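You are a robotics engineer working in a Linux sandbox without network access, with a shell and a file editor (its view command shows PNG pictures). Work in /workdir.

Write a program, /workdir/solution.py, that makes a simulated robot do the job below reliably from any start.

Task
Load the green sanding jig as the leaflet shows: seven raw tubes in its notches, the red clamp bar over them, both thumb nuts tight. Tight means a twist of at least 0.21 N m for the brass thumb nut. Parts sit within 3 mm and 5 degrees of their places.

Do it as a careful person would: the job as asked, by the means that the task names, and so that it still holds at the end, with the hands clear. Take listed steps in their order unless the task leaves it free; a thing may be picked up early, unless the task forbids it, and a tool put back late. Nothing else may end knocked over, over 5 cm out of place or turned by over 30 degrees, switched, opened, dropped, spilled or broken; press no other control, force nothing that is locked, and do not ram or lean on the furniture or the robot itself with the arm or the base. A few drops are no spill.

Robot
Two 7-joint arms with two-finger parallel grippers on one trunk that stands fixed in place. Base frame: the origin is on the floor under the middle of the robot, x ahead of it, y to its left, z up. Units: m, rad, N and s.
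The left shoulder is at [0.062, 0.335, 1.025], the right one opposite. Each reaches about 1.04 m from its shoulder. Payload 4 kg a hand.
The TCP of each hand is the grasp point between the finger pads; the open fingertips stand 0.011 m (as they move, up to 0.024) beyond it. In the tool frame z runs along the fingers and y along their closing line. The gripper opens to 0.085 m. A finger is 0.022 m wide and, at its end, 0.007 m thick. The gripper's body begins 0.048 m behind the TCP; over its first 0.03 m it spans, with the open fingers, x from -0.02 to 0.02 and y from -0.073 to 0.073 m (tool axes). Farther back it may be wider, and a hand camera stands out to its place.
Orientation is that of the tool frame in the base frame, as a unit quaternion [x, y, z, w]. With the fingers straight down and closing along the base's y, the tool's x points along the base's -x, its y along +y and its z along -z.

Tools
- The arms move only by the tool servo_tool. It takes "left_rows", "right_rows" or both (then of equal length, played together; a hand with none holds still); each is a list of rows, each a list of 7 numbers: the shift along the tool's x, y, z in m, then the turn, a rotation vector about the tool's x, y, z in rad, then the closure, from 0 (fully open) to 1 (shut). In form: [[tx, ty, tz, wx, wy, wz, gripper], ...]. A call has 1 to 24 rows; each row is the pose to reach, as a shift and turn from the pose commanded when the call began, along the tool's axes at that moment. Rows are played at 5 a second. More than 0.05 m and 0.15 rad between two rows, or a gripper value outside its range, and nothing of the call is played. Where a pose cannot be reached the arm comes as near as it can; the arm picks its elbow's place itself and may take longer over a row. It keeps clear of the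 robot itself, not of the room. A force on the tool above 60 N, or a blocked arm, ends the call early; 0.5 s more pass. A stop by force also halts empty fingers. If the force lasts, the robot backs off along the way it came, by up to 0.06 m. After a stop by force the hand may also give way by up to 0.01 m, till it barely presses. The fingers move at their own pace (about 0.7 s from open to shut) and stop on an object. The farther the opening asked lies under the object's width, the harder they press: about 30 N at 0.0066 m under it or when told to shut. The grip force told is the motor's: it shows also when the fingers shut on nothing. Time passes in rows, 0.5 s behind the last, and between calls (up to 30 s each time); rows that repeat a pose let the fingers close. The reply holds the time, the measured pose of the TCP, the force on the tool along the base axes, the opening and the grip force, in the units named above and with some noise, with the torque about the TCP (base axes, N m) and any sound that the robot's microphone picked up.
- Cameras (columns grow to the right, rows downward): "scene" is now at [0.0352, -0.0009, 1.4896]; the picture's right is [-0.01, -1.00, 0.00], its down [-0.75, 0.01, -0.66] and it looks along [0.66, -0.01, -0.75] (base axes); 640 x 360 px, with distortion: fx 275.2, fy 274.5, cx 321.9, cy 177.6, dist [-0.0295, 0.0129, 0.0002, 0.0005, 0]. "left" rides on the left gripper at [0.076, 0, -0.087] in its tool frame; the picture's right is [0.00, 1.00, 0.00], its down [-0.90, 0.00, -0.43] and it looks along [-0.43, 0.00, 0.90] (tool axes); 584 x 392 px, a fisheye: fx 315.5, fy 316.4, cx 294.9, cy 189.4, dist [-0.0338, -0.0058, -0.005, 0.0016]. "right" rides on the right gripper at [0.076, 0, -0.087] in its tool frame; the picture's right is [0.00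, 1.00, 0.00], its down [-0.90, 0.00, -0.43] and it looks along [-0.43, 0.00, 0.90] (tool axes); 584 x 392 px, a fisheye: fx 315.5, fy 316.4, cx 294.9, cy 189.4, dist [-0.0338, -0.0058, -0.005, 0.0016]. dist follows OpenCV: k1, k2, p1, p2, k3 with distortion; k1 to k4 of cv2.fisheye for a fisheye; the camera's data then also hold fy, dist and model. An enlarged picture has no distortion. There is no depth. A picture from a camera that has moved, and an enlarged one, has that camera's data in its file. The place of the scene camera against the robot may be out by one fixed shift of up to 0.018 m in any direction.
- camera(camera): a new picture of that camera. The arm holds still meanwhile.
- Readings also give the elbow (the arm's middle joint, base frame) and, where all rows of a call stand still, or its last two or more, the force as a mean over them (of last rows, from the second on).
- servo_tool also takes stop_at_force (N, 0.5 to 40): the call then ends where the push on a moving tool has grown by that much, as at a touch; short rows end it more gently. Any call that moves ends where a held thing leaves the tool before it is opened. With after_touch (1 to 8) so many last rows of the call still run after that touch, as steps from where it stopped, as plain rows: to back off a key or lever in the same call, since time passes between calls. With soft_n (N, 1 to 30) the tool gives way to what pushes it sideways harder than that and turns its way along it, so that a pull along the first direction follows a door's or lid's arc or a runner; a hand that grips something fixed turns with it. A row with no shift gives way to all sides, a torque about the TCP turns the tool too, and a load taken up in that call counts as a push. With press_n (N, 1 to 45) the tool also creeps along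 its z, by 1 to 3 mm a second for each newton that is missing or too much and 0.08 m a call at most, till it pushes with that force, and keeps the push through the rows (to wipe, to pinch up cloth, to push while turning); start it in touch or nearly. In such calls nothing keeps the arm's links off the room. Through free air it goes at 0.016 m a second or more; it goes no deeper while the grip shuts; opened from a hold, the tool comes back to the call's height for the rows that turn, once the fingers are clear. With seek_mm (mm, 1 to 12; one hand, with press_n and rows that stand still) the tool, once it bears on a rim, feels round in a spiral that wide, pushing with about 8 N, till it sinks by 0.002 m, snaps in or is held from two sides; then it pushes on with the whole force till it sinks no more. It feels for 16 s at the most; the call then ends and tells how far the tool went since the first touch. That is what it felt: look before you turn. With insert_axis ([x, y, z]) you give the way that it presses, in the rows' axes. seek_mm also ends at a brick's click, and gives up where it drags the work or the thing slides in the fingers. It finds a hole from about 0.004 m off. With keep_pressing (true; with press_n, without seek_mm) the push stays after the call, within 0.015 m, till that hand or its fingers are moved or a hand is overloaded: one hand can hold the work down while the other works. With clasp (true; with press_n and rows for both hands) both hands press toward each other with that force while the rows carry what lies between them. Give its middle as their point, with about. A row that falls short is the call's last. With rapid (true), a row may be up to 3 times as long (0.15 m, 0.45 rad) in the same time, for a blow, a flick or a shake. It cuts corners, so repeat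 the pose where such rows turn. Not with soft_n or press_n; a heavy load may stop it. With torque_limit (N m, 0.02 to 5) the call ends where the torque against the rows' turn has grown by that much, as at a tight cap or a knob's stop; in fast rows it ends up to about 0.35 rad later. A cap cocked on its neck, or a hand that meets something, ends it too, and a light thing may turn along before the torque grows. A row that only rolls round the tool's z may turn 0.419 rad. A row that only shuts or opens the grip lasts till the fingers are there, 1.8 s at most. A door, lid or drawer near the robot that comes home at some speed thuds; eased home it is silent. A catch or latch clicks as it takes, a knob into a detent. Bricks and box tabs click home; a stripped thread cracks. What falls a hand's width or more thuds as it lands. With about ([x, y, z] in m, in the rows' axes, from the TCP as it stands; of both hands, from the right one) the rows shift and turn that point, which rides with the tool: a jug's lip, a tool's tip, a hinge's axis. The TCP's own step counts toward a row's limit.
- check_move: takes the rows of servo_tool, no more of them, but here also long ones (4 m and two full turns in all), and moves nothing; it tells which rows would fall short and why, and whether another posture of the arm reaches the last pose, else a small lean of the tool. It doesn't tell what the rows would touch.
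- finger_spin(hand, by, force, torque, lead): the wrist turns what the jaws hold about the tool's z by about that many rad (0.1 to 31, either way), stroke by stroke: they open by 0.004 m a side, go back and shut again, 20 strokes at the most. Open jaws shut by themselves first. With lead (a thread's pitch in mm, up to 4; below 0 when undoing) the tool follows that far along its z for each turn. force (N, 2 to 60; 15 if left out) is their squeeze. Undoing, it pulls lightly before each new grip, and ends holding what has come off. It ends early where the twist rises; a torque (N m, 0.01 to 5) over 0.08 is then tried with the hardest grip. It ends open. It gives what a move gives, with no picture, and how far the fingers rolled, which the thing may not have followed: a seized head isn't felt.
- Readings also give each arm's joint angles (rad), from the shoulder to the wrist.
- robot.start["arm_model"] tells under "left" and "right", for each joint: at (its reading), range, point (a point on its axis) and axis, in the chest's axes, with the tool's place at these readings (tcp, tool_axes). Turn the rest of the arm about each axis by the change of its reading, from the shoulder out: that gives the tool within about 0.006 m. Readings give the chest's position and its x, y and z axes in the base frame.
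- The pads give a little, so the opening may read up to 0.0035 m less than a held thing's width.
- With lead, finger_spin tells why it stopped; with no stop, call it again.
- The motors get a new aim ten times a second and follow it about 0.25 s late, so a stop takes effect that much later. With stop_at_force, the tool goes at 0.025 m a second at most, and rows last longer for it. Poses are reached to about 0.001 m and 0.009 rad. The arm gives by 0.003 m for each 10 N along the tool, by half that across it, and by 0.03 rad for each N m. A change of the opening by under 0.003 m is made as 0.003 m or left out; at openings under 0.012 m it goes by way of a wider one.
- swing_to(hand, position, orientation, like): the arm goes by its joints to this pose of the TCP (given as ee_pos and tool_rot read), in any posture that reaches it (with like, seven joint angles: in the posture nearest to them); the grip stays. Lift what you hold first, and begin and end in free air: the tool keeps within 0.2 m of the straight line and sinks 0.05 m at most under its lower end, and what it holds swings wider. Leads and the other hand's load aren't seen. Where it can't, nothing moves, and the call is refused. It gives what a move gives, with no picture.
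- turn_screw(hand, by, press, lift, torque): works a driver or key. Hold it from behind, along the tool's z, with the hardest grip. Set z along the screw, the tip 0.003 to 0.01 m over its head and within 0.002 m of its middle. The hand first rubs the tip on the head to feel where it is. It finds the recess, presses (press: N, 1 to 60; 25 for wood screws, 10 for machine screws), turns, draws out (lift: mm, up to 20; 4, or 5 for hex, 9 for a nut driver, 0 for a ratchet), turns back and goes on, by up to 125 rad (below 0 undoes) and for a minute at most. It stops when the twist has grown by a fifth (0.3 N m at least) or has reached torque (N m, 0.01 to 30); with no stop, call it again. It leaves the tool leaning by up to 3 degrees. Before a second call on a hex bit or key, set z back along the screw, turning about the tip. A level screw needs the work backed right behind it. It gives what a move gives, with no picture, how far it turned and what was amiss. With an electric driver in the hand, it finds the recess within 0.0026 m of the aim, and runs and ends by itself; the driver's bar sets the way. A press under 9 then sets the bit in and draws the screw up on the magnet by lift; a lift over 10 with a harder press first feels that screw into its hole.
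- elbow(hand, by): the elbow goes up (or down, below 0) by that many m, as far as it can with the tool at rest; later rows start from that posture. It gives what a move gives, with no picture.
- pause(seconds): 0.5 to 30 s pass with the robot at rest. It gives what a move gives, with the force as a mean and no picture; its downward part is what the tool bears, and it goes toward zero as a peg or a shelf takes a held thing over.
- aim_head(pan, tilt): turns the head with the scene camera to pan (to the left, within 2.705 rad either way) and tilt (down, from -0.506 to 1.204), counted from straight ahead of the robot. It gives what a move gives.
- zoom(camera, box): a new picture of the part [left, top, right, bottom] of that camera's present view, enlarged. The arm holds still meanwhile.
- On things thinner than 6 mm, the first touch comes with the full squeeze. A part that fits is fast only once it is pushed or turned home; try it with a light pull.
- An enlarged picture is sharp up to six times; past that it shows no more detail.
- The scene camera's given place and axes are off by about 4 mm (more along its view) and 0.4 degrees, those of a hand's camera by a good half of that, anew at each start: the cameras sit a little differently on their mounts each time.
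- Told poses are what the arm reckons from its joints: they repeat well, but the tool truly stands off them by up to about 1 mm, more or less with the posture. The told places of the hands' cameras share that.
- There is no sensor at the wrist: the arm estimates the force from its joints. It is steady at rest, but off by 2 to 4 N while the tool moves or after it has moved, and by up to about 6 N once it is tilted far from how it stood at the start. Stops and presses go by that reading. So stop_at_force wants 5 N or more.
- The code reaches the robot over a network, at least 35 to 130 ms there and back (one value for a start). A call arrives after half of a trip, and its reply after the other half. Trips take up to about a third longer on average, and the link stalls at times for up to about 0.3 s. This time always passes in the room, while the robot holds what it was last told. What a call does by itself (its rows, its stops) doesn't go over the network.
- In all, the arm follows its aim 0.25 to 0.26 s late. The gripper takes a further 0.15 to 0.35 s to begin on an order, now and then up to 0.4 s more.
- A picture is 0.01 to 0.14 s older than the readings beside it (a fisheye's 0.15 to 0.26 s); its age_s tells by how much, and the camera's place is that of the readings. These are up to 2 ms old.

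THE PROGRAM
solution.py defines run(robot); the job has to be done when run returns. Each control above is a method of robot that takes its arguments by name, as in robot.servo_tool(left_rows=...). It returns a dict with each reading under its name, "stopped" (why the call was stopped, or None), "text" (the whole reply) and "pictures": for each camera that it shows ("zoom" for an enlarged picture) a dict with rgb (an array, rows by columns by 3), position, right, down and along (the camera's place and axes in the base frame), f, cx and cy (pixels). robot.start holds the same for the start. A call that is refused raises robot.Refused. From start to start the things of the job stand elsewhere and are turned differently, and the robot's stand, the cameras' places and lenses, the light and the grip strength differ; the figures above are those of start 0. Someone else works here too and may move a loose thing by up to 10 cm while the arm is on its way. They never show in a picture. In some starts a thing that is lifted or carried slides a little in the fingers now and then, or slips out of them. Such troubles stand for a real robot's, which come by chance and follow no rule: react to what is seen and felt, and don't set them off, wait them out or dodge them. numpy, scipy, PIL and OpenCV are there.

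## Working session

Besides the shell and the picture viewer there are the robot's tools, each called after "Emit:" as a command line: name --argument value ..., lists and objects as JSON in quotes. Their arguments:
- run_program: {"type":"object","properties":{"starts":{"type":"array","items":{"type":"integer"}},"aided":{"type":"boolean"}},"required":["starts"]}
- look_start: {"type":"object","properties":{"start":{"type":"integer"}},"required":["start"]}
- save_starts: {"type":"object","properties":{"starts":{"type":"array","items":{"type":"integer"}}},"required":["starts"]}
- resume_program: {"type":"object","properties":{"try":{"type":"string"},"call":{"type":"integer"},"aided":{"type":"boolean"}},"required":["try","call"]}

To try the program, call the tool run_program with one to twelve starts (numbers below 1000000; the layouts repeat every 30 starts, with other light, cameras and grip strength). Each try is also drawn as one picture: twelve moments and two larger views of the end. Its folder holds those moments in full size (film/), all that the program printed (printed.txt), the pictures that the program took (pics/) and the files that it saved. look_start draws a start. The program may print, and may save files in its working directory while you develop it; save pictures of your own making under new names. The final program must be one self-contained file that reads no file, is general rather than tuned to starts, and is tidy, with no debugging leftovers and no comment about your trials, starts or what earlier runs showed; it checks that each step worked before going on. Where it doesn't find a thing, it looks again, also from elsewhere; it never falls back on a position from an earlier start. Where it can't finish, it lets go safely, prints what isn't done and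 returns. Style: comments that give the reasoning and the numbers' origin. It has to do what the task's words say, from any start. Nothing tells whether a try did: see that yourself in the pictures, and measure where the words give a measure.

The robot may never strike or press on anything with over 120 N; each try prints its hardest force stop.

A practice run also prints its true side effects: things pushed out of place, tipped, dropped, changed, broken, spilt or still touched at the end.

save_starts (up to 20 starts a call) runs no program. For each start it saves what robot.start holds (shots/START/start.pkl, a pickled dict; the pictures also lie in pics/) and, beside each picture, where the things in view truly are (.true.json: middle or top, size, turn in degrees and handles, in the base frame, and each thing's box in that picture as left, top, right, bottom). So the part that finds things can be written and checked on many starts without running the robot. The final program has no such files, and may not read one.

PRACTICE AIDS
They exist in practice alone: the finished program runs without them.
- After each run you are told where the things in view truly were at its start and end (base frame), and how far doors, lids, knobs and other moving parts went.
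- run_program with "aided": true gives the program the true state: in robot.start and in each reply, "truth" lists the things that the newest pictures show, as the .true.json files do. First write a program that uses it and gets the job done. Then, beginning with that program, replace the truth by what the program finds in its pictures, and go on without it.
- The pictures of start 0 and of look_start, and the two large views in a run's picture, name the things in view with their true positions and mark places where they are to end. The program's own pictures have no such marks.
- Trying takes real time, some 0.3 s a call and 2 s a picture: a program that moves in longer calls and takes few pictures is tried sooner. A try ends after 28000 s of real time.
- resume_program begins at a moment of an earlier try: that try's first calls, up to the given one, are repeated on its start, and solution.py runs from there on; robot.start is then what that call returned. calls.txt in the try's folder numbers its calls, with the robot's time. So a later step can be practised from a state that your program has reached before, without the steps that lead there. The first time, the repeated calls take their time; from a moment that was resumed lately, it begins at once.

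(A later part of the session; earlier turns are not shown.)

```bash
cd /workdir && cat src/c_arm.py src/d_things.py
```

```text
# ---------------------------------------------------------------------------------- arms
# A pose is [x, y, z, heading, tilt, roll] in the jig's frame. With all three angles zero
# the fingers point down, close along y, and the hand camera is on the far side. Heading
# turns that about the vertical, tilt swings the fingers toward the camera's side and roll
# swings them to the left.
FINGERS_DOWN = Rotation.from_euler('x', np.pi)
FULL_GAP = 0.085
LENS = np.array([0.076, 0.0, -0.087])          # the hand camera in the tool frame
LENS_AXES = np.array([[0.0, 1.0, 0.0], [-0.9027, 0.0, -0.4303], [-0.4303, 0.0, 0.9027]])
WRIST_BACK = 0.3095                            # wrist centre behind the TCP (arm model)
REACH = 0.712                                  # shoulder to wrist; 0.735 is a straight arm
PARK = (0.39, 0.41, 0.97)                      # base frame: off the bench, out of the head's view


def attitude(poses):
    """The tool's rotation for a pose, or for rows of poses."""
    return Rotation.from_euler('ZXY', np.asarray(poses)[..., [3, 5, 4]] * [1, 1, -1]) * FINGERS_DOWN


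def raised(pose, by):
    return pose + [0, 0, by, 0, 0, 0]


def steps(start, goals, step):
    """Poses along straight legs, spaced well inside servo_tool's 0.05 m and 0.15 rad."""
    path = []
    for goal in goals:
        change = goal - start
        count = int(max(np.linalg.norm(change[:3]) / step, np.abs(change[3:]).sum() / 0.11)) + 1
        path += [start + change * (i + 1) / count for i in range(count)]
        start = goal


class Arm:
    def __init__(self, robot, side, jig):
        self.robot, self.side = robot, side
        self.sign = 1 if side == 'left' else -1
        self.eye = Camera(robot, side, robot.start["pictures"][side], jig, self)
        self.model = {key: np.array(value, float) for key, value in robot.start['arm_model'][side].items()}
        self.chest = np.array(robot.start['chest position'])
        self.closure = 0.0
        self.read(robot.start)

    def read(self, reply):
        self.told_position = np.array(reply[self.side + '_ee_pos'])
        self.told_rotation = Rotation.from_quat(reply[self.side + '_tool_rot'])
        self.joints = np.array(reply[self.side + '_joint angles'])
        self.gap = reply[self.side + '_finger_gap']
        self.force = np.array(reply[self.side + '_force'])
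        self.aim = self.told_position, self.told_rotation
        return reply

    def to_base(self, poses):
        x, y, yaw = self.eye.jig
        poses = np.array(poses, float)
        poses[..., :3] = poses[..., :3] @ turn_z(yaw).T + [x, y, BENCH_Z]
        poses[..., 3] += yaw
        return poses

    def from_base(self, points):
        x, y, yaw = self.eye.jig
        return (np.asarray(points) - [x, y, BENCH_Z]) @ turn_z(yaw)

    @property
    def shoulder(self):
        return self.from_base(self.chest + self.model['point'][1])

    def bearing(self, point):
        """The heading at which the last joint is in the middle of its range."""
        out = point - self.shoulder
        return np.arctan2(out[1], out[0])

    @property
    def pose(self):
        """The measured pose. Its heading counts whole turns of the last joint, so that a
        straight leg to any ordinary heading unwinds the wrist instead of jamming it."""
        position = self.from_base(self.told_position)
        heading, roll, tilt = (self.told_rotation * FINGERS_DOWN.inv()).as_euler('ZXY')
        wound = self.bearing(position) + self.joints[6] * np.sign(self.model['axis'][6][2])
        return np.r_[position, wound + wrap(heading - self.eye.jig[2] - wound), -tilt, roll]

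    def forward(self, joints):
        """TCP, tool axes, joint places and joint axes (base frame) at these joint angles."""
        turn, shift, places, axes = np.eye(3), self.chest, [], []
        for angle, point, axis in zip(joints - self.model['at'], self.model['point'], self.model['axis']):
            places.append(turn @ point + shift)
            axes.append(turn @ axis)
            turn = turn @ cv2.Rodrigues(axis * angle)[0]
            shift = places[-1] - turn @ point
        return turn @ self.model['tcp'] + shift, turn @ self.model['tool_axes'].T, np.array(places), np.array(axes)

    def foresee(self, joints, path):
        """Joint angles and joint places along a path. The servo takes the smallest joint
        change for each step, so a least-norm solution foretells where the elbow will go."""
        path = self.to_base(path)
        for goal, axes_wanted in zip(path, attitude(path).as_matrix()):
            for _ in range(2):
                tcp, tool, places, axes = self.forward(joints)
                jacobian = np.vstack([np.cross(axes, tcp - places).T, axes.T])
                miss = np.r_[goal[:3] - tcp, Rotation.from_matrix(axes_wanted @ tool.T).as_rotvec()]
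                joints = joints + jacobian.T @ np.linalg.solve(jacobian @ jacobian.T + 1e-5 * np.eye(6), miss)
            yield joints, self.from_base(places)

    def overreach(self, poses):
        """How much farther than the arm is long the wrist would be from the shoulder."""
        wrist = np.asarray(poses)[..., :3] - attitude(poses).apply([0, 0, WRIST_BACK])
        return np.linalg.norm(wrist - self.shoulder, axis=-1) - REACH

    def can_follow(self, goals):
        """Whether, from the gate on, the joints stay in range and the forearm off the shelf."""
        low, high = self.model['range'].T
        for joints, places in self.foresee(self.gate_joints, steps(self.gate, goals, 0.03)):
            forearm = Boxes(np.linspace(places[3], places[5], 9), np.tile(np.eye(3), (9, 1, 1)), np.full((9, 3), 0.055))
            # Near 0 the sixth joint lines up its neighbours, and the wrist would flip over.
            if (joints < low + 0.1).any() or (joints > high - 0.1).any() or joints[5] < 0.3 or forearm.clearance(SHELF) < 0:
                return False
        return True

    def go(self, *goals, **options):
        stopped = self.move(*goals, **options)
        if stopped:
            raise Setback(stopped)

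    def move(self, *goals, gap=None, step=0.04, **options):
        """Go through the goals; returns why the arm stopped early, or None."""
        if gap is not None:
            self.closure = 1 - gap / FULL_GAP
        path = self.to_base(steps(self.pose, goals, step))
        path = np.vstack([path, path[-1], path[-1]])       # two more rows let the arm settle
        for part in np.array_split(path, len(path) // 20 + 1):
            origin, back = self.aim[0], self.aim[1].inv()
            rows = np.c_[back.apply(part[:, :3] - origin), (back * attitude(part)).as_rotvec(),
                         np.full(len(part), self.closure)]
            stopped = self.play(rows, **options)
            short = part[-1, :3] - self.told_position
            askew = (attitude(part[-1]) * self.told_rotation.inv()).as_rotvec()
            if stopped or np.linalg.norm(short) > 0.006 or np.linalg.norm(askew) > 0.03:
                return stopped or 'the arm fell short'
            # Rows count from the commanded pose, which is not told. The reading scatters
            # round it by up to 1 mm and the goal drifts from it, so the two are blended.
            self.aim = self.told_position + 0.7 * short, Rotation.from_rotvec(0.7 * askew) * self.told_rotation
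        return None

    def play(self, rows, **options):
        return self.read(self.robot.servo_tool(**{self.side + '_rows': np.asarray(rows).tolist()}, **options))['stopped']

    def set_gap(self, gap):
        self.closure, aim = 1 - gap / FULL_GAP, self.aim
        if not self.play([[0, 0, 0, 0, 0, 0, self.closure]]):
            self.aim = aim

    @property
    def park_pose(self):
        return np.r_[self.from_base(np.array(PARK) * [1, self.sign, 1]), 0, 0, 0]

    @property
    def gate(self):
        """Every way between the parking place and the bench leads through here, round the shelf."""
        return np.array([-0.24, 0.18 * self.sign, 0.18, 0, 0.1, 0])

    def posture(self, joints, start, goal):
        return list(self.foresee(joints, steps(start, [goal], 0.02)))[-1][0]

    def park_joints(self):
        """The parked posture with the elbow straight above the shoulder-wrist line."""
        upright = np.array([0, 0.1, 0, 1.9, 0, 1.1, 0])
        return self.posture(upright, np.r_[self.from_base(self.forward(upright)[0]), 0, 0, 0], self.park_pose)

    def gate_joints(self):
        return self.posture(self.park_joints, self.park_pose, self.gate)

    def park(self):
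        self.move(self.park_pose)
        if np.linalg.norm(self.forward(self.joints)[2] - self.forward(self.park_joints)[2], axis=1).max() > 0.04:
            goal = self.to_base(self.park_pose)
            self.read(self.robot.swing_to(hand=self.side, position=goal[:3].tolist(),
                                          orientation=attitude(goal).as_quat().tolist(), like=self.park_joints.tolist()))

    def viewing(self, target, heading, tilt, height):
        """The pose that shows the target in the middle of the part of the picture that the
        fingers leave free (0.25 rad above its axis), drawn toward the shoulder if too far."""
        pose = np.array([0, 0, 0, heading, tilt, 0.0])
        tool = attitude(pose)
        sight = tool.apply([0, -0.25, 1] @ LENS_AXES)
        pose[:3] = target + sight * height / sight[2] - tool.apply(LENS)
        out = pose[:3] - tool.apply([0, 0, WRIST_BACK]) - self.shoulder
        pose[:2] -= out[:2] * max(0, 1 - np.sqrt((REACH - 0.015) ** 2 - out[2] ** 2) / np.hypot(*out[:2]))
        return pose


# -------------------------------------------------------------------------------- things
class Kind:
    """A sort of loose thing: its colour, half its size, and corners that span its outline."""

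    def __init__(self, name, stuff, size, turns, corners=None):
        self.name, self.stuff, self.half, self.turns = name, stuff, np.array(size) / 2, turns
        self.corners = block(*np.outer(self.half, (-1, 1))) if corners is None else corners


TUBE = Kind('tube', 'brown', (0.300, 0.0127, 0.0127), 90,
            np.vstack([np.maximum(ring(0.0064, 16)[:, ::-1] + [x, 0, 0], [x, -1, -0.004]) for x in (-0.1497, 0.1497)]))
BAR = Kind('bar', 'red', (0.254, 0.024, 0.012), 90)
NUT = Kind('nut', 'brass', (0.0285, 0.0285, 0.016), 0,
           np.vstack([ring(0.0147, 24) + [0, 0, z] for z in (0.001, 0.008)]))
CRADLE = Kind('cradle', 'wood', (0.208, 0.218, 0.022), 45,
              np.vstack([block((-0.104, 0.104), (-y, y), z) for y, z in ((0.109, (-0.011, -0.003)), (0.095, (0.011,)))]))


class Thing:
    """A thing at a pose: x, y, z of its middle, heading and pitch of its length (jig frame)."""

    def __init__(self, kind, pose):
        self.kind, self.pose = kind, np.array(pose, float)
        self.centre, (self.heading, self.pitch) = self.pose[:3], self.pose[3:]
        self.axes = turn_z(self.heading) @ cv2.Rodrigues(np.array([0, -self.pitch, 0]))[0]

    def world(self, points):
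        return points @ self.axes.T + self.centre

    def __call__(self, view, points):
        return view.project(self.world(points))

    @property
    def ends(self):
        return self.world(np.array([[-1, 0, 0], [1, 0, 0]]) * self.kind.half)

    def turned(self, heading):
        """The same thing with its heading, or the opposite one, renamed."""
        return Thing(self.kind, [*self.centre, heading, self.pitch * np.sign(np.cos(heading - self.heading))])

    def at(self, x, y, z):
        return Thing(self.kind, [x, y, z, self.heading, self.pitch])

    def slid(self, eye, z):
        """The thing moved along its line of sight to this height."""
        sight = self.centre - eye
        return self.at(*(eye + sight * (z - eye[2]) / sight[2]))

    def distance(self, other):
        """How far its ends lie from those of another of its kind."""
        if self.kind is NUT:
            return np.linalg.norm(self.centre - other.centre)
        return min(np.linalg.norm(self.ends[::way] - other.ends, axis=1).max() for way in (1, -1))

    def refined(self, views, spread, reaches):
        """The thing at the pose that fits the views best. spread bounds the change along it,
        across it, upward, in heading and in pitch. The result's support is the share of
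        its visible outline that lies on an edge."""
        def changed(by):
            return Thing(self.kind, self.pose + np.r_[turn_z(self.heading) @ by[:3], by[3:] * (self.kind is not NUT)])

        corners = self.kind.corners
        outlines = [silhouette(view, self.kind.stuff, corners, self(view, corners), spacing=0.008) for view in views]
        thing = changed(fit(outlines, changed, np.zeros(5), spread, reaches))
        thing.views = views
        thing.support = min((outline.strength * (np.abs(outline.misses(thing)) < 0.002)).sum() / (outline.seen.sum() + 3)
                            for outline in outlines)
        return thing


STUDS = [np.array([-0.110, y, 0.063]) for y in (0.113, -0.113)]
PLACES = {TUBE: [Thing(TUBE, [0, 0.028 * k, 0.028, 0, 0]) for k in range(3, -4, -1)],
          BAR: [Thing(BAR, [-0.110, 0, 0.0403, np.pi / 2, 0])],
          NUT: [Thing(NUT, [x, y, 0.062, 0, 0]) for x, y, _ in STUDS]}


def plan_view(views, stuff, z):
    """The stuff as seen from straight above, taking all of it to lie at this height."""
    points = grid((-0.40, 0.34), (-0.50, 0.42), z, CELL)
    layers = np.array([view.pick(view.likeness(stuff), view.project(points)) for view in views])
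    image = np.nansum(layers, 0) / np.maximum(np.isfinite(layers).sum(0), 1)
    x, y = points[..., 0], points[..., 1]
    image[(x > 0.2) & (np.abs(y) < 0.235)] = 0         # the leaflet's drawings
    image[(x < -0.25) | (y > 0.37) | (y < -0.44)] = 0  # beside the bench: its red legs, the shelf
    return points, np.float32(image)


CELL = 0.002


def spot(views, kind, z, least):
    """Places where a rectangle of the kind's size is filled with its colour and its
    surroundings are not, best first."""
    points, image = plan_view(views, kind.stuff, z)
    size = np.int32(kind.half[1::-1] / CELL) * 2 + 1
    wider = size + 2 * max(3, size.min() // 4)
    side = int(np.hypot(*image.shape))
    hits = []
    for heading in np.radians(np.arange(-kind.turns, kind.turns + 1, 1.5)):
        c, s = np.cos(heading), np.sin(heading)
        to_image = np.array([[c, s, 0], [-s, c, 0]])
        to_image[:, 2] = np.array(image.shape[::-1]) / 2 - to_image[:, :2] @ [side / 2, side / 2]
        turned = cv2.warpAffine(image, to_image, (side, side), flags=cv2.INTER_LINEAR | cv2.WARP_INVERSE_MAP)
        inside = cv2.blur(turned, size)
        around = (cv2.blur(turned, wider) * wider.prod() - inside * size.prod()) / (wider.prod() - size.prod())
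        score = inside - around
        for row, column in np.argwhere((score > least / 2) & (score == cv2.dilate(score, np.ones((5, 5))))):
            place = points[0, 0] + np.r_[(to_image @ [column, row, 1])[::-1], 0] * CELL
            hits.append((score[row, column], Thing(kind, [*place, heading, 0])))
    things = []
    for score, thing in sorted(hits, key=lambda hit: -hit[0]):
        cells = (thing.world(block(kind.half[0] * np.linspace(-1, 1, 31), kind.half[1] * ACROSS[2:7], (0,))) - points[0, 0]) / CELL
        thing.score = cv2.remap(image, *np.float32(cells.T[1::-1]), cv2.INTER_LINEAR).mean()
        if thing.score > least:
            things.append(thing)
            near = (np.abs((points - thing.centre) @ thing.axes) < kind.half + 0.004).all(-1)
            image[near] = 0                    # what one thing explains does not count again
    return things


def find_things(views):
    """Everything that views from one place show on the bench."""
    things = [cradle.refined(views, [0.01, 0.01, 1e-4, 0.03, 1e-4], (0.02, 0.01, 0.005, 0.003))
              for cradle in spot(views, CRADLE, 0.011, 0.45)[:1]]
    for kind in (TUBE, BAR, NUT):
        for thing in spot(views, kind, 0.02 if kind is TUBE else 0.012, 0.5)[:len(PLACES[kind])]:
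            thing = thing.slid(views[0].eye, likely_height(thing, views[0].eye, things))
            things.append(thing.refined(views, [0.01, 0.01, 1e-4, 0.03, 0.02], (0.008, 0.004, 0.002)))
    return things


def likely_height(thing, eye, others):
    """One view does not tell height, so take that of what the thing seems to lie on."""
    for place in PLACES[thing.kind]:
        if thing.slid(eye, place.centre[2]).distance(place) < 0.012:
            return place.centre[2]
    for other in others:
        if other.kind is CRADLE and (np.abs((thing.centre - other.centre) @ other.axes)[:2] < 0.098).all():
            return thing.kind.half[2] + (0.0157 if thing.kind is TUBE else 0.008)
    if (np.abs(thing.centre[:2]) < [0.158, 0.128]).all():
        return thing.kind.half[2] + (0.0217 if thing.kind is not NUT and np.abs(thing.ends[:, 1]).max() < 0.1 else 0.010)
    return thing.kind.half[2]
```

```bash
cd /workdir && cat src/e_room.py src/f_plan.py
```

```text
# ----------------------------------------------------------------------------- obstacles
class Boxes:
    """A set of boxes, or one such set for each of many poses."""

    def __init__(self, centres, axes, halves):
        self.centres, self.axes, self.halves = centres, axes, halves

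    def __add__(self, other):
        return Boxes(*(np.concatenate(pair) for pair in zip(vars(self).values(), vars(other).values())))

    def placed(self, axes, centre):
        return Boxes(self.centres @ np.swapaxes(axes, -1, -2) + centre[..., None, :],
                     axes[..., None, :, :] @ self.axes, self.halves)

    def widened(self, by):
        return Boxes(self.centres, self.axes, self.halves + [by, by, 0])

    def clearance(self, fixed):
        """The least gap to a fixed set, measured along the boxes' own axes (never too large)."""
        offset = (fixed.centres - self.centres[..., None, :])[..., None, :]
        axes, halves = self.axes[..., None, :, :], self.halves[:, None, None, :]
        share = np.abs(np.swapaxes(axes, -1, -2) @ fixed.axes)
        mine = np.abs(offset @ axes) - halves - fixed.halves[:, None] @ np.swapaxes(share, -1, -2)
        theirs = np.abs(offset @ fixed.axes) - fixed.halves[:, None] - halves @ share
        return np.maximum(mine, theirs).max(-1).min()


def boxes(*ranges):
    """Upright boxes, each given by its x, y and z range."""
    ranges = np.array(ranges, float)
    return Boxes(ranges.mean(2), np.tile(np.eye(3), (len(ranges), 1, 1)), np.ptp(ranges, axis=2) / 2)


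JIG = boxes(((-0.158, 0.158), (-0.128, 0.128), (0, 0.010)),
            *[((x - 0.012, x + 0.012), (-0.099, 0.099), (0, 0.031)) for x in (-0.110, 0.110)],
            *[((x - 0.004, x + 0.004), (-0.1, 0.1), (0, 0.031)) for x in (-0.155, 0.155)],
            *[((x - 0.004, x + 0.004), (y - 0.004, y + 0.004), (0, z)) for x, y, z in STUDS],
            *[tuple(zip(bolt.min(0), bolt.max(0))) for bolt in BOLTS])
BENCH = boxes(((-0.2, 0.29), (-0.403, 0.347), (-0.7, 0)))
LEAFLET = boxes(((0, 0.1), (-0.21, 0.21), (0, 0.32))).placed(cv2.Rodrigues(np.array([0, 0.436, 0]))[0], np.array([0.162, 0, 0]))
SHELF = boxes(((-0.148, -0.085), (0.355, 1.3), (-0.7, 1.3)), ((-0.148, 0.4), (0.355, 1.3), (0.28, 1.3)),
              ((-0.148, 0.4), (0.395, 1.3), (-0.7, 1.3)))
SHAPES = {TUBE: boxes(((-0.15, 0.15), (-0.0055, 0.0055), (-0.0055, 0.0055))),
          BAR: boxes(((-0.127, 0.127), (-0.012, 0.012), (-0.006, 0.006))),
          NUT: boxes(((-0.0135, 0.0135), (-0.0135, 0.0135), (-0.008, 0.008))),
          CRADLE: boxes(((-0.104, 0.104), (-0.109, 0.109), (-0.011, -0.003)),
                        *[((x - 0.008, x + 0.008), (-0.109, 0.109), (-0.011, 0.011)) for x in (-0.096, 0.096)])}


def shape(thing):
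    return SHAPES[thing.kind].placed(thing.axes, thing.centre)


def room_with(things):
    return sum(map(shape, things), JIG + BENCH + LEAFLET + SHELF)


@functools.lru_cache
def hand_shape(narrow, wide):
    """The space that a hand takes (tool frame) while its jaws move between two openings."""
    tip = 0.024 - 0.05715 + np.sqrt(0.05715 ** 2 - (narrow / 2 - 0.0059) ** 2)
    fingers = [((-0.011, 0.011), sorted([side * narrow / 2, side * (wide / 2 + thick)]), (tip - back, tip - front))
               for side in (-1, 1) for thick, front, back in ((0.007, 0, 0.006), (0.013, 0.006, 0.037))]
    return boxes(*fingers, ((-0.018, 0.018), (-wide / 2 - 0.034, wide / 2 + 0.034), (-0.048, tip - 0.037)),
                 ((-0.02, 0.02), (-0.073, 0.073), (-0.085, -0.048)),
                 ((-0.056, 0.097), (-0.046, 0.046), (-0.19, -0.08)),
                 ((-0.045, 0.045), (-0.045, 0.045), (-0.355, -0.19)))


def riding(body, poses):
    """A body that rides with the tool, at each of these poses."""
    poses = np.asarray(poses)
    return body.placed(attitude(poses).as_matrix(), poses[..., :3])


# ------------------------------------------------------------------------------ planning
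CARRY = 0.070                    # top of a nut on its stud; things are carried just over that
TURNING_X = -0.05                # over the jig at this x, a long thing turns clear of leaflet and shelf
TILTS = (0.0, 0.15, 0.3, 0.45, 0.6, -0.45)
ROLLS = (0.0, 0.12, -0.12, 0.25, -0.25, 0.4, -0.4)
# How far beyond the TCP the thing's middle lies (the fingertips are at 0.024), with its cost.
DEPTHS = ((0.0175, 0), (0.0195, 0.2), (0.0215, 0.6), (0.0232, 1.5))
# How much wider than the thing the jaws come down, the room wanted beside them, and the cost.
OPENINGS = ((0.018, 0.004, 0), (0.011, 0.002, 0.1), (0.0065, 0.0015, 0.25), (0.0055, 0, 1.5))
RELAY_COST = 3.0
RELEASE = {TUBE: 0.017, BAR: 0.032, NUT: 0.040}


class Grip:
    """How a thing is held: how far along it, at what tilt, and how far beyond the TCP."""

    def __init__(self, kind, along, tilt, beyond):
        self.kind, self.along, self.tilt, self.beyond = kind, along, tilt, beyond
        self.width = 2 * kind.half[1]

    def hand(self, thing, roll):
        """The hand's pose that holds the thing so."""
        tilt = self.tilt + thing.pitch
        fingers = turn_z(thing.heading) @ [np.sin(tilt), np.cos(tilt) * np.sin(roll), -np.cos(tilt) * np.cos(roll)]
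        return np.r_[thing.world(np.array([self.along, 0, 0])) - self.beyond * fingers, thing.heading, tilt, roll]

    def load(self):
        """The held thing's shape in the tool frame."""
        hand = self.hand(Thing(self.kind, np.zeros(5)), 0)
        back = attitude(hand).inv()
        return SHAPES[self.kind].placed(back.as_matrix(), back.apply(-hand[:3]))


@functools.lru_cache
def stances(arm, thing, rolls):
    """The ways for a hand to stand over a thing, as (cost, (thing with the hand's heading, roll))."""
    natural = arm.bearing(thing.centre)
    headings = np.arange(8) * np.pi / 8 if thing.kind is NUT else [thing.heading]
    turns = [wrap(heading + flip - natural) for heading in headings for flip in (0, np.pi)]
    return [(0.3 * turn ** 2 + 5 * abs(roll), (thing.turned(natural + turn), roll))
            for turn in turns for roll in rolls if abs(turn) < 2.5]


def above(pose, height):
    """The pose drawn back to this height in the plane between the fingers."""
    back = turn_z(pose[3]) @ [0, -np.tan(pose[5]), 1]
    return pose + np.r_[back * (height - pose[2]), 0, 0, 0]


def is_clear(body, start, goals, room, margin, step=0.015):
    return riding(body, [start]).clearance(room) > margin and riding(body, steps(start, goals, step)).clearance(room) > margin


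class Transfer:
    """A way for one arm to take a thing, carry it over a target and put it there."""

    def __init__(self, arm, grip, opening, source, goal, cost):
        self.arm, self.grip, self.opening, self.cost = arm, grip, opening, cost
        (self.lying, take_roll), (self.target, self.roll) = source, goal
        self.take, self.put = grip.hand(self.lying, take_roll), grip.hand(self.target, self.roll)
        self.height = max(CARRY + 2 * grip.kind.half[2], self.lying.centre[2] + 0.01)
        self.approach = above(self.take, self.take[2] + self.height + 0.01 - self.lying.centre[2])
        self.route = None

    def find_route(self, room):
        """Take the straight way if it is free, else turn the thing at the turning place."""
        arm, grip = self.arm, self.grip
        lifted = raised(self.take, self.height - self.lying.centre[2])
        over = raised(self.put, self.height - self.target.centre[2])
        drawn_in, arrived, turned = (grip.hand(thing.at(TURNING_X, y, self.height), self.roll) for thing, y in
                                     ((self.lying, self.lying.centre[1]), (self.lying, 0), (self.target, 0)))
        if is_clear(hand_shape(0.05, 0.05), arm.gate, [self.approach], SHELF + LEAFLET, 0.008):
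            for route in ([lifted, over], [lifted, arrived, turned, over], [lifted, drawn_in, arrived, turned, over]):
                if (arm.overreach(route).max() < 0
                        and is_clear(hand_shape(grip.width, grip.width) + grip.load, lifted, route[1:], room, 0.005)
                        and arm.can_follow([self.approach, self.take, *route, self.put, over, arm.gate])):
                    self.route = route
                    return True
        return False


def spare_places(kind, others):
    """Free places to lay a thing aside: a slot of the cradle for a tube, the bench for the rest."""
    if kind is TUBE:
        places = [Thing(TUBE, [*cradle.world(np.array([x, 0.031 * k, 0.011])), cradle.heading, 0])
                  for cradle in others if cradle.kind is CRADLE for x in (0, -0.04) for k in range(3, -4, -1)]
    else:
        places = [Thing(kind, [x, y, kind.half[2], 0, 0]) for x in (-0.03, -0.1, 0.04) for y in (0.17, 0.21, 0.25)]
    return [place for place in places
            if all(shape(place).widened(0.01).clearance(shape(other)) > 0 for other in others if other.kind is not CRADLE or kind is not TUBE)]


def plan_transfer(arms, thing, places, others, bound=20):
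    """The best way to take the thing to one of the places (earlier ones preferred) or, failing
    that, to lay it aside where it is easier to take. None if all cost more than the bound."""
    kind, room = thing.kind, room_with(others)
    targets = [(rank, place) for rank, place in enumerate(places) if place.kind is kind]
    targets += [(RELAY_COST + 0.2 * rank, place) for rank, place in enumerate(spare_places(kind, others))]
    lift = SHAPES[kind].placed(thing.axes, thing.centre + np.outer(np.arange(0.012, 0.07, 0.006), UP))
    if any(lift.clearance(shape(other)) < -0.001 for other in others if other.kind is not CRADLE):
        return None                            # something lies on top of it

    def fits(arm, grip, stance, opening, margin):
        pose = grip.hand(*stance)
        top = above(pose, CARRY + 0.035)
        return (arm.overreach([pose, top]).max() < 0
                and is_clear(hand_shape(grip.width, opening), pose, [top], room.widened(margin), 0.0008))

    @functools.lru_cache(None)
    def goals(arm, grip):
        options = sorted(((rank + cost, goal) for rank, target in targets for cost, goal in stances(arm, target, ROLLS if kind is TUBE else (0,))),
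                         key=lambda option: option[0])
        return list(itertools.islice((option for option in options if fits(arm, grip, option[1], RELEASE[kind], 0)), 3))

    # Best first: a way to take it is checked only when its turn comes, then paired with ways to put it.
    queue, tie = [], itertools.count()
    offsets = [0] if kind is NUT else np.arange(-6, 7) / 7.5 * kind.half[0]
    for along, tilt, (beyond, shallow) in itertools.product(offsets, TILTS, DEPTHS):
        grip = Grip(kind, along, tilt, beyond)
        for arm in arms:
            cost = 250 * along ** 2 + 10 * abs(along) + max(1.5 * tilt, -3 * tilt) + shallow + 3 * np.hypot(*(thing.centre - arm.shoulder)[:2])
            queue += [(cost + awkward + narrow, next(tie), arm, grip, source, spare, margin, None)
                      for awkward, source in stances(arm, thing, ROLLS if kind is TUBE else ROLLS[:3]) for spare, margin, narrow in OPENINGS]
    heapq.heapify(queue)
    paired = set()
    while queue and queue[0][0] < bound:
        cost, _, arm, grip, source, spare, margin, goal = heapq.heappop(queue)
        if goal is not None:
            transfer = Transfer(arm, grip, grip.width + spare, source, goal, cost)
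            if transfer.find_route(room):
                return transfer
        elif (arm, grip, source) not in paired and fits(arm, grip, source, grip.width + spare, margin):
            paired.add((arm, grip, source))
            for extra, goal in goals(arm, grip):
                heapq.heappush(queue, (cost + extra, next(tie), arm, grip, source, spare, margin, goal))
    return None


def can_travel(arm, poses, room):
    """Whether the empty hand can go from the gate through these poses."""
    return is_clear(hand_shape(FULL_GAP, FULL_GAP), arm.gate, poses, room, 0.005) and arm.can_follow(poses)


def plan_looks(transfer, room):
    """Two poses, side by side, from which the hand sees the half that it is to grip in
    stereo, and the points that the pictures should take in."""
    arm, lying = transfer.arm, transfer.lying
    half = lying.kind.half[0] * (-1 if transfer.grip.along < -0.03 else 1)
    if lying.kind is NUT:
        lying, half = lying.turned(arm.bearing(lying.centre)), 0
    frame = lying.world(block(half / 2 + (abs(half) / 2 + 0.03) * ACROSS, (-0.03, 0.03), (0,)))
    for turn, shift, tilt in itertools.product((0, 0.6, -0.6, 1.2, -1.2), (0, -0.06, 0.06, -0.11, 0.11), (0.4, 0.2, 0.6)):
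        poses = [arm.viewing(lying.world(np.array([0.6 * half, shift + side, 0])), lying.heading + turn, tilt, 0.2)
                 for side in (0.06, -0.06)]
        if can_travel(arm, poses + [arm.gate], room):
            return poses, frame
    return None
```

```bash
cd /workdir && cat src/g_job.py src/z_debug.py vis.py mk.sh
```

```text
# ------------------------------------------------------------------------------- the job
JIG_GUESS = (0.70, 0.0, 0.0)     # only where the head starts to look: a bench within reach
BENCH_HALVES = [block(ACROSS * 0.23 - 0.02, y, (0.01,)) for y in ((-0.42, 0.1), (-0.13, 0.36))]
WORK_SPACE = boxes(((-0.15, 0.15), (-0.10, 0.10), (0.011, 0.1)), ((-0.125, -0.095), (-0.13, 0.13), (0.011, 0.1)))
TIGHT = 0.30                     # N m: the asked 0.21 with room for the wrist's estimate


class Job:
    def __init__(self, robot):
        self.robot = robot
        self.arms = [Arm(robot, side, JIG_GUESS) for side in ('left', 'right')]
        self.threaded = []       # the studs that a nut was felt to sink onto
        self.done = []

    def find_jig(self):
        for arm in self.arms:
            arm.move(np.r_[arm.park_pose[0], arm.pose[1:]])       # straight back first: the shelf is beside it
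            arm.park()
        self.robot.aim_head(pan=0, tilt=0.84)
        head = self.head = Camera(self.robot, 'scene', self.robot.camera(camera='scene')['pictures']['scene'], JIG_GUESS)
        if spot_jig(head, [head.look(block((-0.3, 0.3), (-0.55, 0.5), (0,)))], 0.2, 0.008, np.radians(np.arange(-12, 13, 4))) < 0.25:
            raise Trouble('the jig is not in sight')
        views = [head.look(part) for part in [PLATE] + BENCH_HALVES]
        spot_jig(head, views, 0.016, 0.002, np.radians(np.arange(-3, 3.1)))
        calibrate(head, views)
        for arm in self.arms:
            arm.eye.setting[:3] = head.jig
            arm.go(arm.gate)
            views = []
            for x, y, heading, tilt, height in ((-0.06, 0, -0.4, 0.35, 0.25), (0.07, 0, 0, 0.45, 0.25), (-0.06, -0.02, 0.7, 0.25, 0.22),
                                                (-0.04, -0.07, 1.5, 0.3, 0.2), (-0.04, 0.06, 1.5, 0.45, 0.2)):
                arm.go(arm.viewing(np.array([x, -arm.sign * y, 0.01]), -arm.sign * heading, tilt, height))
                views.append(arm.eye.look(block(0.16 * ACROSS, 0.13 * ACROSS, (0.01,))))
            arm.go(arm.gate)
            arm.park()
            spot_jig(arm.eye, views, 0.04, 0.002)
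            calibrate(arm.eye, views)

    def survey(self):
        return find_things([self.head.look(half) for half in BENCH_HALVES])

    def place_of(self, thing):
        """The place in the jig that the thing sits in, or None."""
        places = self.threaded if thing.kind is NUT else PLACES.get(thing.kind, [])
        return next((place for place in places if thing.distance(place) < (0.012 if thing.kind is NUT else 0.003)), None)

    def load(self):
        """Seat one thing after the other, each time from a fresh look at the whole bench."""
        for _ in range(40):
            things = self.survey()
            taken = [self.place_of(thing) for thing in things]
            loose = [thing for thing, place in zip(things, taken) if place is None and thing.kind is not CRADLE]
            empty = [place for kind in (TUBE, BAR, NUT) for place in PLACES[kind] if place not in taken]
            if not empty:
                return
            due = empty[0].kind
            in_the_way = [thing for thing in things if thing.kind is not CRADLE and shape(thing).clearance(WORK_SPACE) < 0
                          and (thing in loose or thing.kind is BAR and due is TUBE)]
            wanted = in_the_way or [thing for thing in loose if thing.kind is due]
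            if not wanted:
                raise Trouble('no loose %s is to be seen' % due.name)
            places = [place for place in empty if place.kind is due and len(in_the_way) < 2]
            self.handle(sorted(wanted, key=lambda thing: -thing.centre[1]), things, places)
        raise Trouble('too many goes were needed')

    def choose(self, wanted, things, places):
        """The easiest of the wanted things, with a first plan for it and poses to look at it from."""
        best = None
        for bound in (5, 8, 20):
            for thing in wanted:
                others = [other for other in things if other is not thing]
                transfer = plan_transfer(self.arms, thing, places, others, best[0].cost - 0.2 if best else bound)
                looks = transfer and plan_looks(transfer, room_with(things))
                if looks:
                    best = transfer, thing, others, looks
            if best:
                return best
        raise Trouble('the hands cannot get at a loose %s' % wanted[0].kind.name)

    def handle(self, wanted, things, places):
        transfer, thing, others, (looks, frame) = self.choose(wanted, things, places)
        arm, kind = transfer.arm, thing.kind
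        try:
            arm.go(arm.gate, gap=FULL_GAP)
            views = []
            for pose in looks:
                arm.go(pose)
                views.append(arm.eye.look(frame))
            thing = located(thing, views)
            if thing is None:
                raise Setback('it is not where it was seen')
            others = [other.kind is not CRADLE and not self.place_of(other) and located(other, views, (0,)) or other for other in others]
            transfer = plan_transfer([arm], thing, places, others)
            if transfer is None:
                raise Setback('there is no room for the fingers')
            if not can_travel(arm, [looks[-1], transfer.approach], room_with(others)):
                arm.go(arm.gate)
            self.pick(transfer)
            self.put(transfer)
        except Setback as setback:
            print('%s: %s; looking again' % (kind.name, setback))
            self.let_go(arm)
        arm.go(arm.gate)
        arm.park()

    def pick(self, transfer):
        arm = transfer.arm
        arm.go(transfer.approach, gap=transfer.opening)
        arm.go(transfer.take, step=0.005, stop_at_force=10)
        arm.set_gap(0)
        self.check_grip(transfer)
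        arm.go(*transfer.route, step=0.025)
        self.check_grip(transfer)

    def check_grip(self, transfer):
        if not -0.0045 < transfer.arm.gap - transfer.grip.width < 0.002:
            raise Setback('the fingers do not hold it')

    def put(self, transfer):
        arm, kind, target = transfer.arm, transfer.grip.kind, transfer.target
        put = transfer.put
        if kind is TUBE:
            arm.go(raised(put, 0.016), step=0.005, stop_at_force=8)
        stopped = arm.move(raised(put, -0.002), step=0.002, stop_at_force=6)
        if arm.pose[2] > put[2] + 0.003 and kind is not TUBE:
            down = arm.told_rotation.inv().apply(-UP)
            arm.play([[0, 0, 0, 0, 0, 0, 1]] * 5, press_n=6, seek_mm=4, insert_axis=down.tolist())
        self.check_grip(transfer)
        if arm.pose[2] > put[2] + 0.004:
            raise Setback('it does not go down into its place')
        if kind is NUT:
            self.threaded += [place for place in PLACES[NUT] if place.distance(target) < 0.001]
        arm.set_gap(RELEASE[kind])
        arm.go(above(arm.pose, transfer.route[-1][2] + 0.02), step=0.015)

    def let_go(self, arm):
        """Set down whatever the hand holds, right where it is, and rise clear of it."""
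        if arm.closure == 1:
            pose = arm.pose
            if arm.gap > 0.005:
                arm.move(raised(pose, 0.024 - pose[2]), step=0.004, stop_at_force=6)
            arm.set_gap(arm.gap + 0.005)
        arm.move(above(arm.pose, max(arm.pose[2], 0.11)), step=0.015)

    def spin(self, place, by, torque):
        """Turn the nut on this stud; returns how far it went and whether the twist stopped it."""
        arm = self.arms[PLACES[NUT].index(place)]
        pose = np.r_[place.centre[:2], self.nut_z[place] + 0.019, arm.bearing(place.centre), 0, 0]
        arm.go(arm.gate, raised(pose, 0.04), gap=0.045)
        arm.go(pose, step=0.005, stop_at_force=10)
        rolled, stopped = 0, False
        while not stopped and rolled < by - 0.5:
            reply = arm.read(self.robot.finger_spin(hand=arm.side, by=min(31, by - rolled), torque=torque, lead=1.25))
            rolled += abs(reply['fingers rolled'])
            stopped = reply['stopped']
            print('   spin', arm.side, reply['fingers rolled'], stopped, arm.pose)
        self.nut_z[place] = max(0.0545, self.nut_z[place] - rolled / (2 * np.pi) * 0.00125)
        arm.go(raised(arm.pose, 0.04), gap=0.045, step=0.015)
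        arm.go(raised(pose, 0.04), arm.gate)
        arm.park()
        return rolled, stopped

    def tighten(self):
        first, second = PLACES[NUT]
        self.nut_z = {first: 0.062, second: 0.062}
        self.spin(first, 34, 0.05)
        self.spin(second, 60, 0.05)
        for place in (first, second, first, second):
            self.spin(place, 30, TIGHT)


def located(thing, views, rises=(0, 0.015, 0.03, 0.045)):
    """The thing's pose from a hand's pair of close views, or None if they do not show it there."""
    for rise in rises:
        rough = thing.slid(thing.views[0].eye, thing.centre[2] + rise)
        rough = rough.refined(thing.views + views, [0.01, 0.01, 0.01, 0.03, 0.04], (0.012, 0.008, 0.005))
        close = rough.refined(views, [0.005, 0.005, 0.005, 0.02, 0.02], (0.005, 0.003, 0.002))
        if close.support > 0.45:
            return close
    return None


def run(robot):
    job = Job(robot)
    try:
        job.find_jig()
        job.load()
        job.tighten()
    except Trouble as trouble:
        print('Not done:', trouble)


# ===== dev only =====
import pickle, time
np.set_printoptions(suppress=True, linewidth=200, precision=1)
DBG = dict(truth=None, clock=0, log=[], jig=None, n=0)
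KN = {'raw tube': TUBE, 'red clamp bar': BAR, 'brass thumb nut': NUT, 'long wooden cradle': CRADLE}
class Spy:
    def __init__(s, r): s.r = r; s.start = r.start; s.Refused = r.Refused
    def __getattr__(s, n):
        f = getattr(s.r, n)
        def g(**k):
            o = f(**k); DBG['n'] += 1
            if o.get('truth') is not None: DBG['truth'] = o['truth']
            DBG['clock'] = o.get('clock', DBG['clock'])
            if o.get('stopped') and n != 'finger_spin': print('      [%d] stopped: %s' % (DBG['n'], o['stopped'][:150]))
            snd = [l for l in o['text'].split('\n') if 'sound' in l or 'heard' in l]
            if snd: print('      [%d]' % DBG['n'], snd)
            return o
        return g
def true_jig(job):
    j = job.head.jig
    return np.array([0.685 + 0.05 * round((j[0] - 0.685) / 0.05), 0.028 + 0.05 * round((j[1] - 0.028) / 0.05), 0.74])
def truths():
    out = []
    for t in DBG['truth'] or []:
        if t['name'] in KN:
            c = np.array(t['centre']) - DBG['jig']
            if c[1] < 0.4: out.append(Thing(KN[t['name']], [*c, np.radians(t['yaw']), 0])); out[-1].tilt = t['tilt']
    return out
def err(a):
    c = [t for t in truths() if t.kind is a.kind]
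    if not c: return 'no truth'
    b = min(c, key=lambda t: np.linalg.norm(t.centre - a.centre))
    return '%s h%.0f t%s' % ((a.centre - b.centre) * 1000, 0 if a.kind is NUT else wrap(a.heading - b.heading, np.pi) * 1000, b.tilt)
def show(t): return '%s%s' % (t.kind.name, t.pose * [1000, 1000, 1000, 57.3, 57.3])
def hook(owner, name):
    def deco(f):
        old = owner[name] if isinstance(owner, dict) else getattr(owner, name)
        new = lambda *a, **k: f(old, *a, **k)
        if isinstance(owner, dict): owner[name] = new
        else: setattr(owner, name, new)
    return deco
@hook(View, '__init__')
def _(old, self, camera, told, rgb, f, centre):
    old(self, camera, told, rgb, f, centre)
    DBG['log'].append(dict(n=DBG['n'], cam=camera.name, told=told, rgb=cv2.imencode('.png', np.array(rgb))[1], f=f, centre=centre, truth=DBG['truth'], setting=camera.setting.copy(), grey=camera.grey))
@hook(Job, 'find_jig')
def _(old, job):
    old(job); DBG['jig'] = true_jig(job)
    print('jig', DBG['jig'] * 1000, *[(c.jig - np.r_[DBG['jig'][:2], 0]) * 1000 for c in [job.head] + [a.eye for a in job.arms]], 't %.0f' % DBG['clock'])
@hook(Job, 'survey')
def _(old, job):
    things = old(job); T = truths()
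    moved = [show(t) for t in T if DBG.get('T') and min([t.distance(o) for o in DBG['T'] if o.kind is t.kind] + [9]) > 0.003]
    DBG['T'] = T
    print('[%d] t %.0f survey %s seated %s moved %s' % (DBG['n'], DBG['clock'], ''.join(t.kind.name[0] for t in things),
          np.array([1000 * t.distance(job.place_of(t)) for t in things if job.place_of(t)]), moved))
    return things
@hook(globals(), 'located')
def _(old, thing, views, *a):
    r = old(thing, views, *a)
    if not a: print('   located', show(thing), 'err', err(thing), '->', r and (err(r), 'sup %.2f' % r.support, 'p%.0f' % (r.pitch * 1000)))
    return r
@hook(Job, 'pick')
def _(old, job, t):
    g = t.grip
    print('   [%d] %s along %.0f tilt %.2f beyond %.1f open %.0f h %.0f roll %.1f -> %s roll %.1f via %d' % (DBG['n'], t.arm.side, g.along * 1000, g.tilt, g.beyond * 1000, t.opening * 1000, t.take[3] * 57.3, t.take[5], show(t.target), t.roll, len(t.route) - 2))
    old(job, t)
    c = t.target.at(*(t.target.centre + t.route[-1][:3] - t.put[:3]))
    print('   [%d] carried gap %.1f expected-true %s' % (DBG['n'], t.arm.gap * 1000, err(c)))
@hook(Job, 'put')
def _(old, job, t):
    old(job, t); print('   put expected-true', err(t.target))
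@hook(globals(), 'run')
def _(old, robot):
    t0 = time.time()
    try: old(Spy(robot))
    finally:
        print('end t %.0f real %.0f' % (DBG['clock'], time.time() - t0), [show(t) for t in truths()] if DBG['jig'] is not None else '')
        pickle.dump(dict(log=DBG['log'], jig=DBG['jig']), open('views.pkl', 'wb'))
import glob,pickle,sys,time
exec(''.join(open(f).read() for f in sorted(glob.glob('src/[a-k]_*.py'))))
np.set_printoptions(suppress=True,linewidth=170,precision=2)
STARTS=[0,1,6,11,12,16,18,21,23,24,27,29]
def load(s,run='016'):
    D=pickle.load(open(f'runs/{run}_start{s}/collect.pkl','rb'))
    cams={n:Camera(None,n,None,[0.7,0,0],None if n=='scene' else True) for n in('scene','left','right')}
    V=[]
    for d in D['log']:
        rgb=cv2.imdecode(d['rgb'],1); v=View(cams[d['cam']],d['told'],rgb,d['f'],d['centre']); v.tag=d['tag']; v.rgb=rgb; v.thing=d.get('thing'); v.truth=d['truth']; V.append(v)
    return D,cams,V
def draw(v,outlines,project,k=1):
    im=cv2.resize(np.uint8(255*(v.rgb/255.)**0.7),None,fx=k,fy=k,interpolation=cv2.INTER_CUBIC)
    for o in outlines:
        if o.view is not v: continue
        for p,e,s,seen in zip(project(v,o.points),o.edge,o.strength,o.seen):
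            if not seen: continue
            cv2.circle(im,tuple(np.int32((p+.5)*k)),1,(0,0,255),-1)
            if s>0: cv2.circle(im,tuple(np.int32((e+.5)*k)),1,(255,int(255*s),0),-1)
    return im
def save(ims,n,name='tmp/m.png'):
    h=max(i.shape[0] for i in ims);w=max(i.shape[1] for i in ims)
    W=np.zeros((h*((len(ims)+n-1)//n),w*n,3),np.uint8)
    for k,i in enumerate(ims):
        if i.ndim==2: i=np.repeat(np.uint8(np.clip(np.nan_to_num(i),0,1)*255)[...,None],3,2)
        W[k//n*h:k//n*h+i.shape[0],k%n*w:k%n*w+i.shape[1]]=i
    cv2.imwrite(name,W[...,::-1])
def calibrated(s,run='016',verbose=False):
    D,cams,V=load(s,run)
    if s%30 in(0,12): D['jig'][0]=0.735
    S=cams['scene']
    a=spot_jig(S,[V[0]],0.2,0.008,np.radians(np.arange(-12,13,4)))
    b=spot_jig(S,V[1:4],0.016,0.002,np.radians(np.arange(-3,3.1,1))); c0=S.jig.copy()
    D['out']={'scene':calibrate(S,V[1:4])}
    line=f'{s} {a:.2f} {b:.2f} {(c0-D["jig"])*1000} {(S.setting-np.r_[D["jig"],np.zeros(6)])*1000}'
    for n in('right','left'):
        vs=[v for v in V if v.camera.name==n and v.tag=='cal']
        cams[n].setting[:3]=S.jig
        a=spot_jig(cams[n],vs,0.04,0.002)
        pl,mk=D['out'][n]=calibrate(cams[n],vs)
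        m=np.concatenate([o.misses(Setting(cams[n].setting))[o.strength>0.5] for o in mk])
        e=(cams[n].setting-np.r_[D['jig'],np.zeros(6)])*1000
        line+=f'\n   {n[0]} {a:.2f} {e} n {len(m)} med {np.median(abs(m))*1000:.2f}'
    if verbose: print(line)
    return D,cams,V
KN={'raw tube':TUBE,'red clamp bar':BAR,'brass thumb nut':NUT,'long wooden cradle':CRADLE}
def true_things(truth,jig):
    out=[]
    for t in truth:
        if t['name'] in KN:
            c=np.array(t['centre'])-[jig[0],jig[1],0.74]
            if c[1]<0.4 and c[2]>-0.01: out.append(Thing(KN[t['name']],[*c,np.radians(t['yaw']),0]))
    return out
def diff(a,b):
    d=(a.centre-b.centre)@(b.axes if a.kind is not NUT else np.eye(3))
    return np.r_[d,wrap(a.heading-b.heading,np.pi) if a.kind is not NUT else 0,a.pitch]*1000
def crop(v,things,pt,r,k,stuff=None,size=None):
    im=np.uint8(255*(v.rgb/255.)**0.6) if stuff is None else np.repeat(np.uint8(255*v.likeness(stuff))[...,None],3,2)
    c=v.project(np.array(pt)); M=np.array([[k,0,(r-c[0])*k],[0,k,(r-c[1])*k]])
    im=cv2.warpAffine(im,M,(int(2*r*k),)*2,flags=cv2.INTER_CUBIC)
    for t,col in things:
        p=t(v,t.kind.corners)@M[:,:2].T+M[:,2]
        cv2.polylines(im,[np.int32(cv2.convexHull(np.float32(p))*16)],True,col,1,cv2.LINE_AA,4)
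    return im
def load_run(path):
    D=pickle.load(open(f'runs/{path}/views.pkl','rb')); V={}
    for d in D['log']:
        cam=Camera(None,d['cam'],None,[0,0,0],None if d['cam']=='scene' else True); cam.setting=d['setting']; cam.grey=d['grey']
        rgb=cv2.imdecode(d['rgb'],1); v=View(cam,d['told'],rgb,d['f'],d['centre']); v.rgb=rgb; v.n=d['n']
        v.T=true_things(d['truth'],D['jig']) if d['truth'] else []; V[d['n']]=v
    return V
#!/bin/bash
cd /workdir; cat src/[a-k]_*.py "$@" > solution.py; python3 -m py_compile solution.py && wc -l solution.py
```

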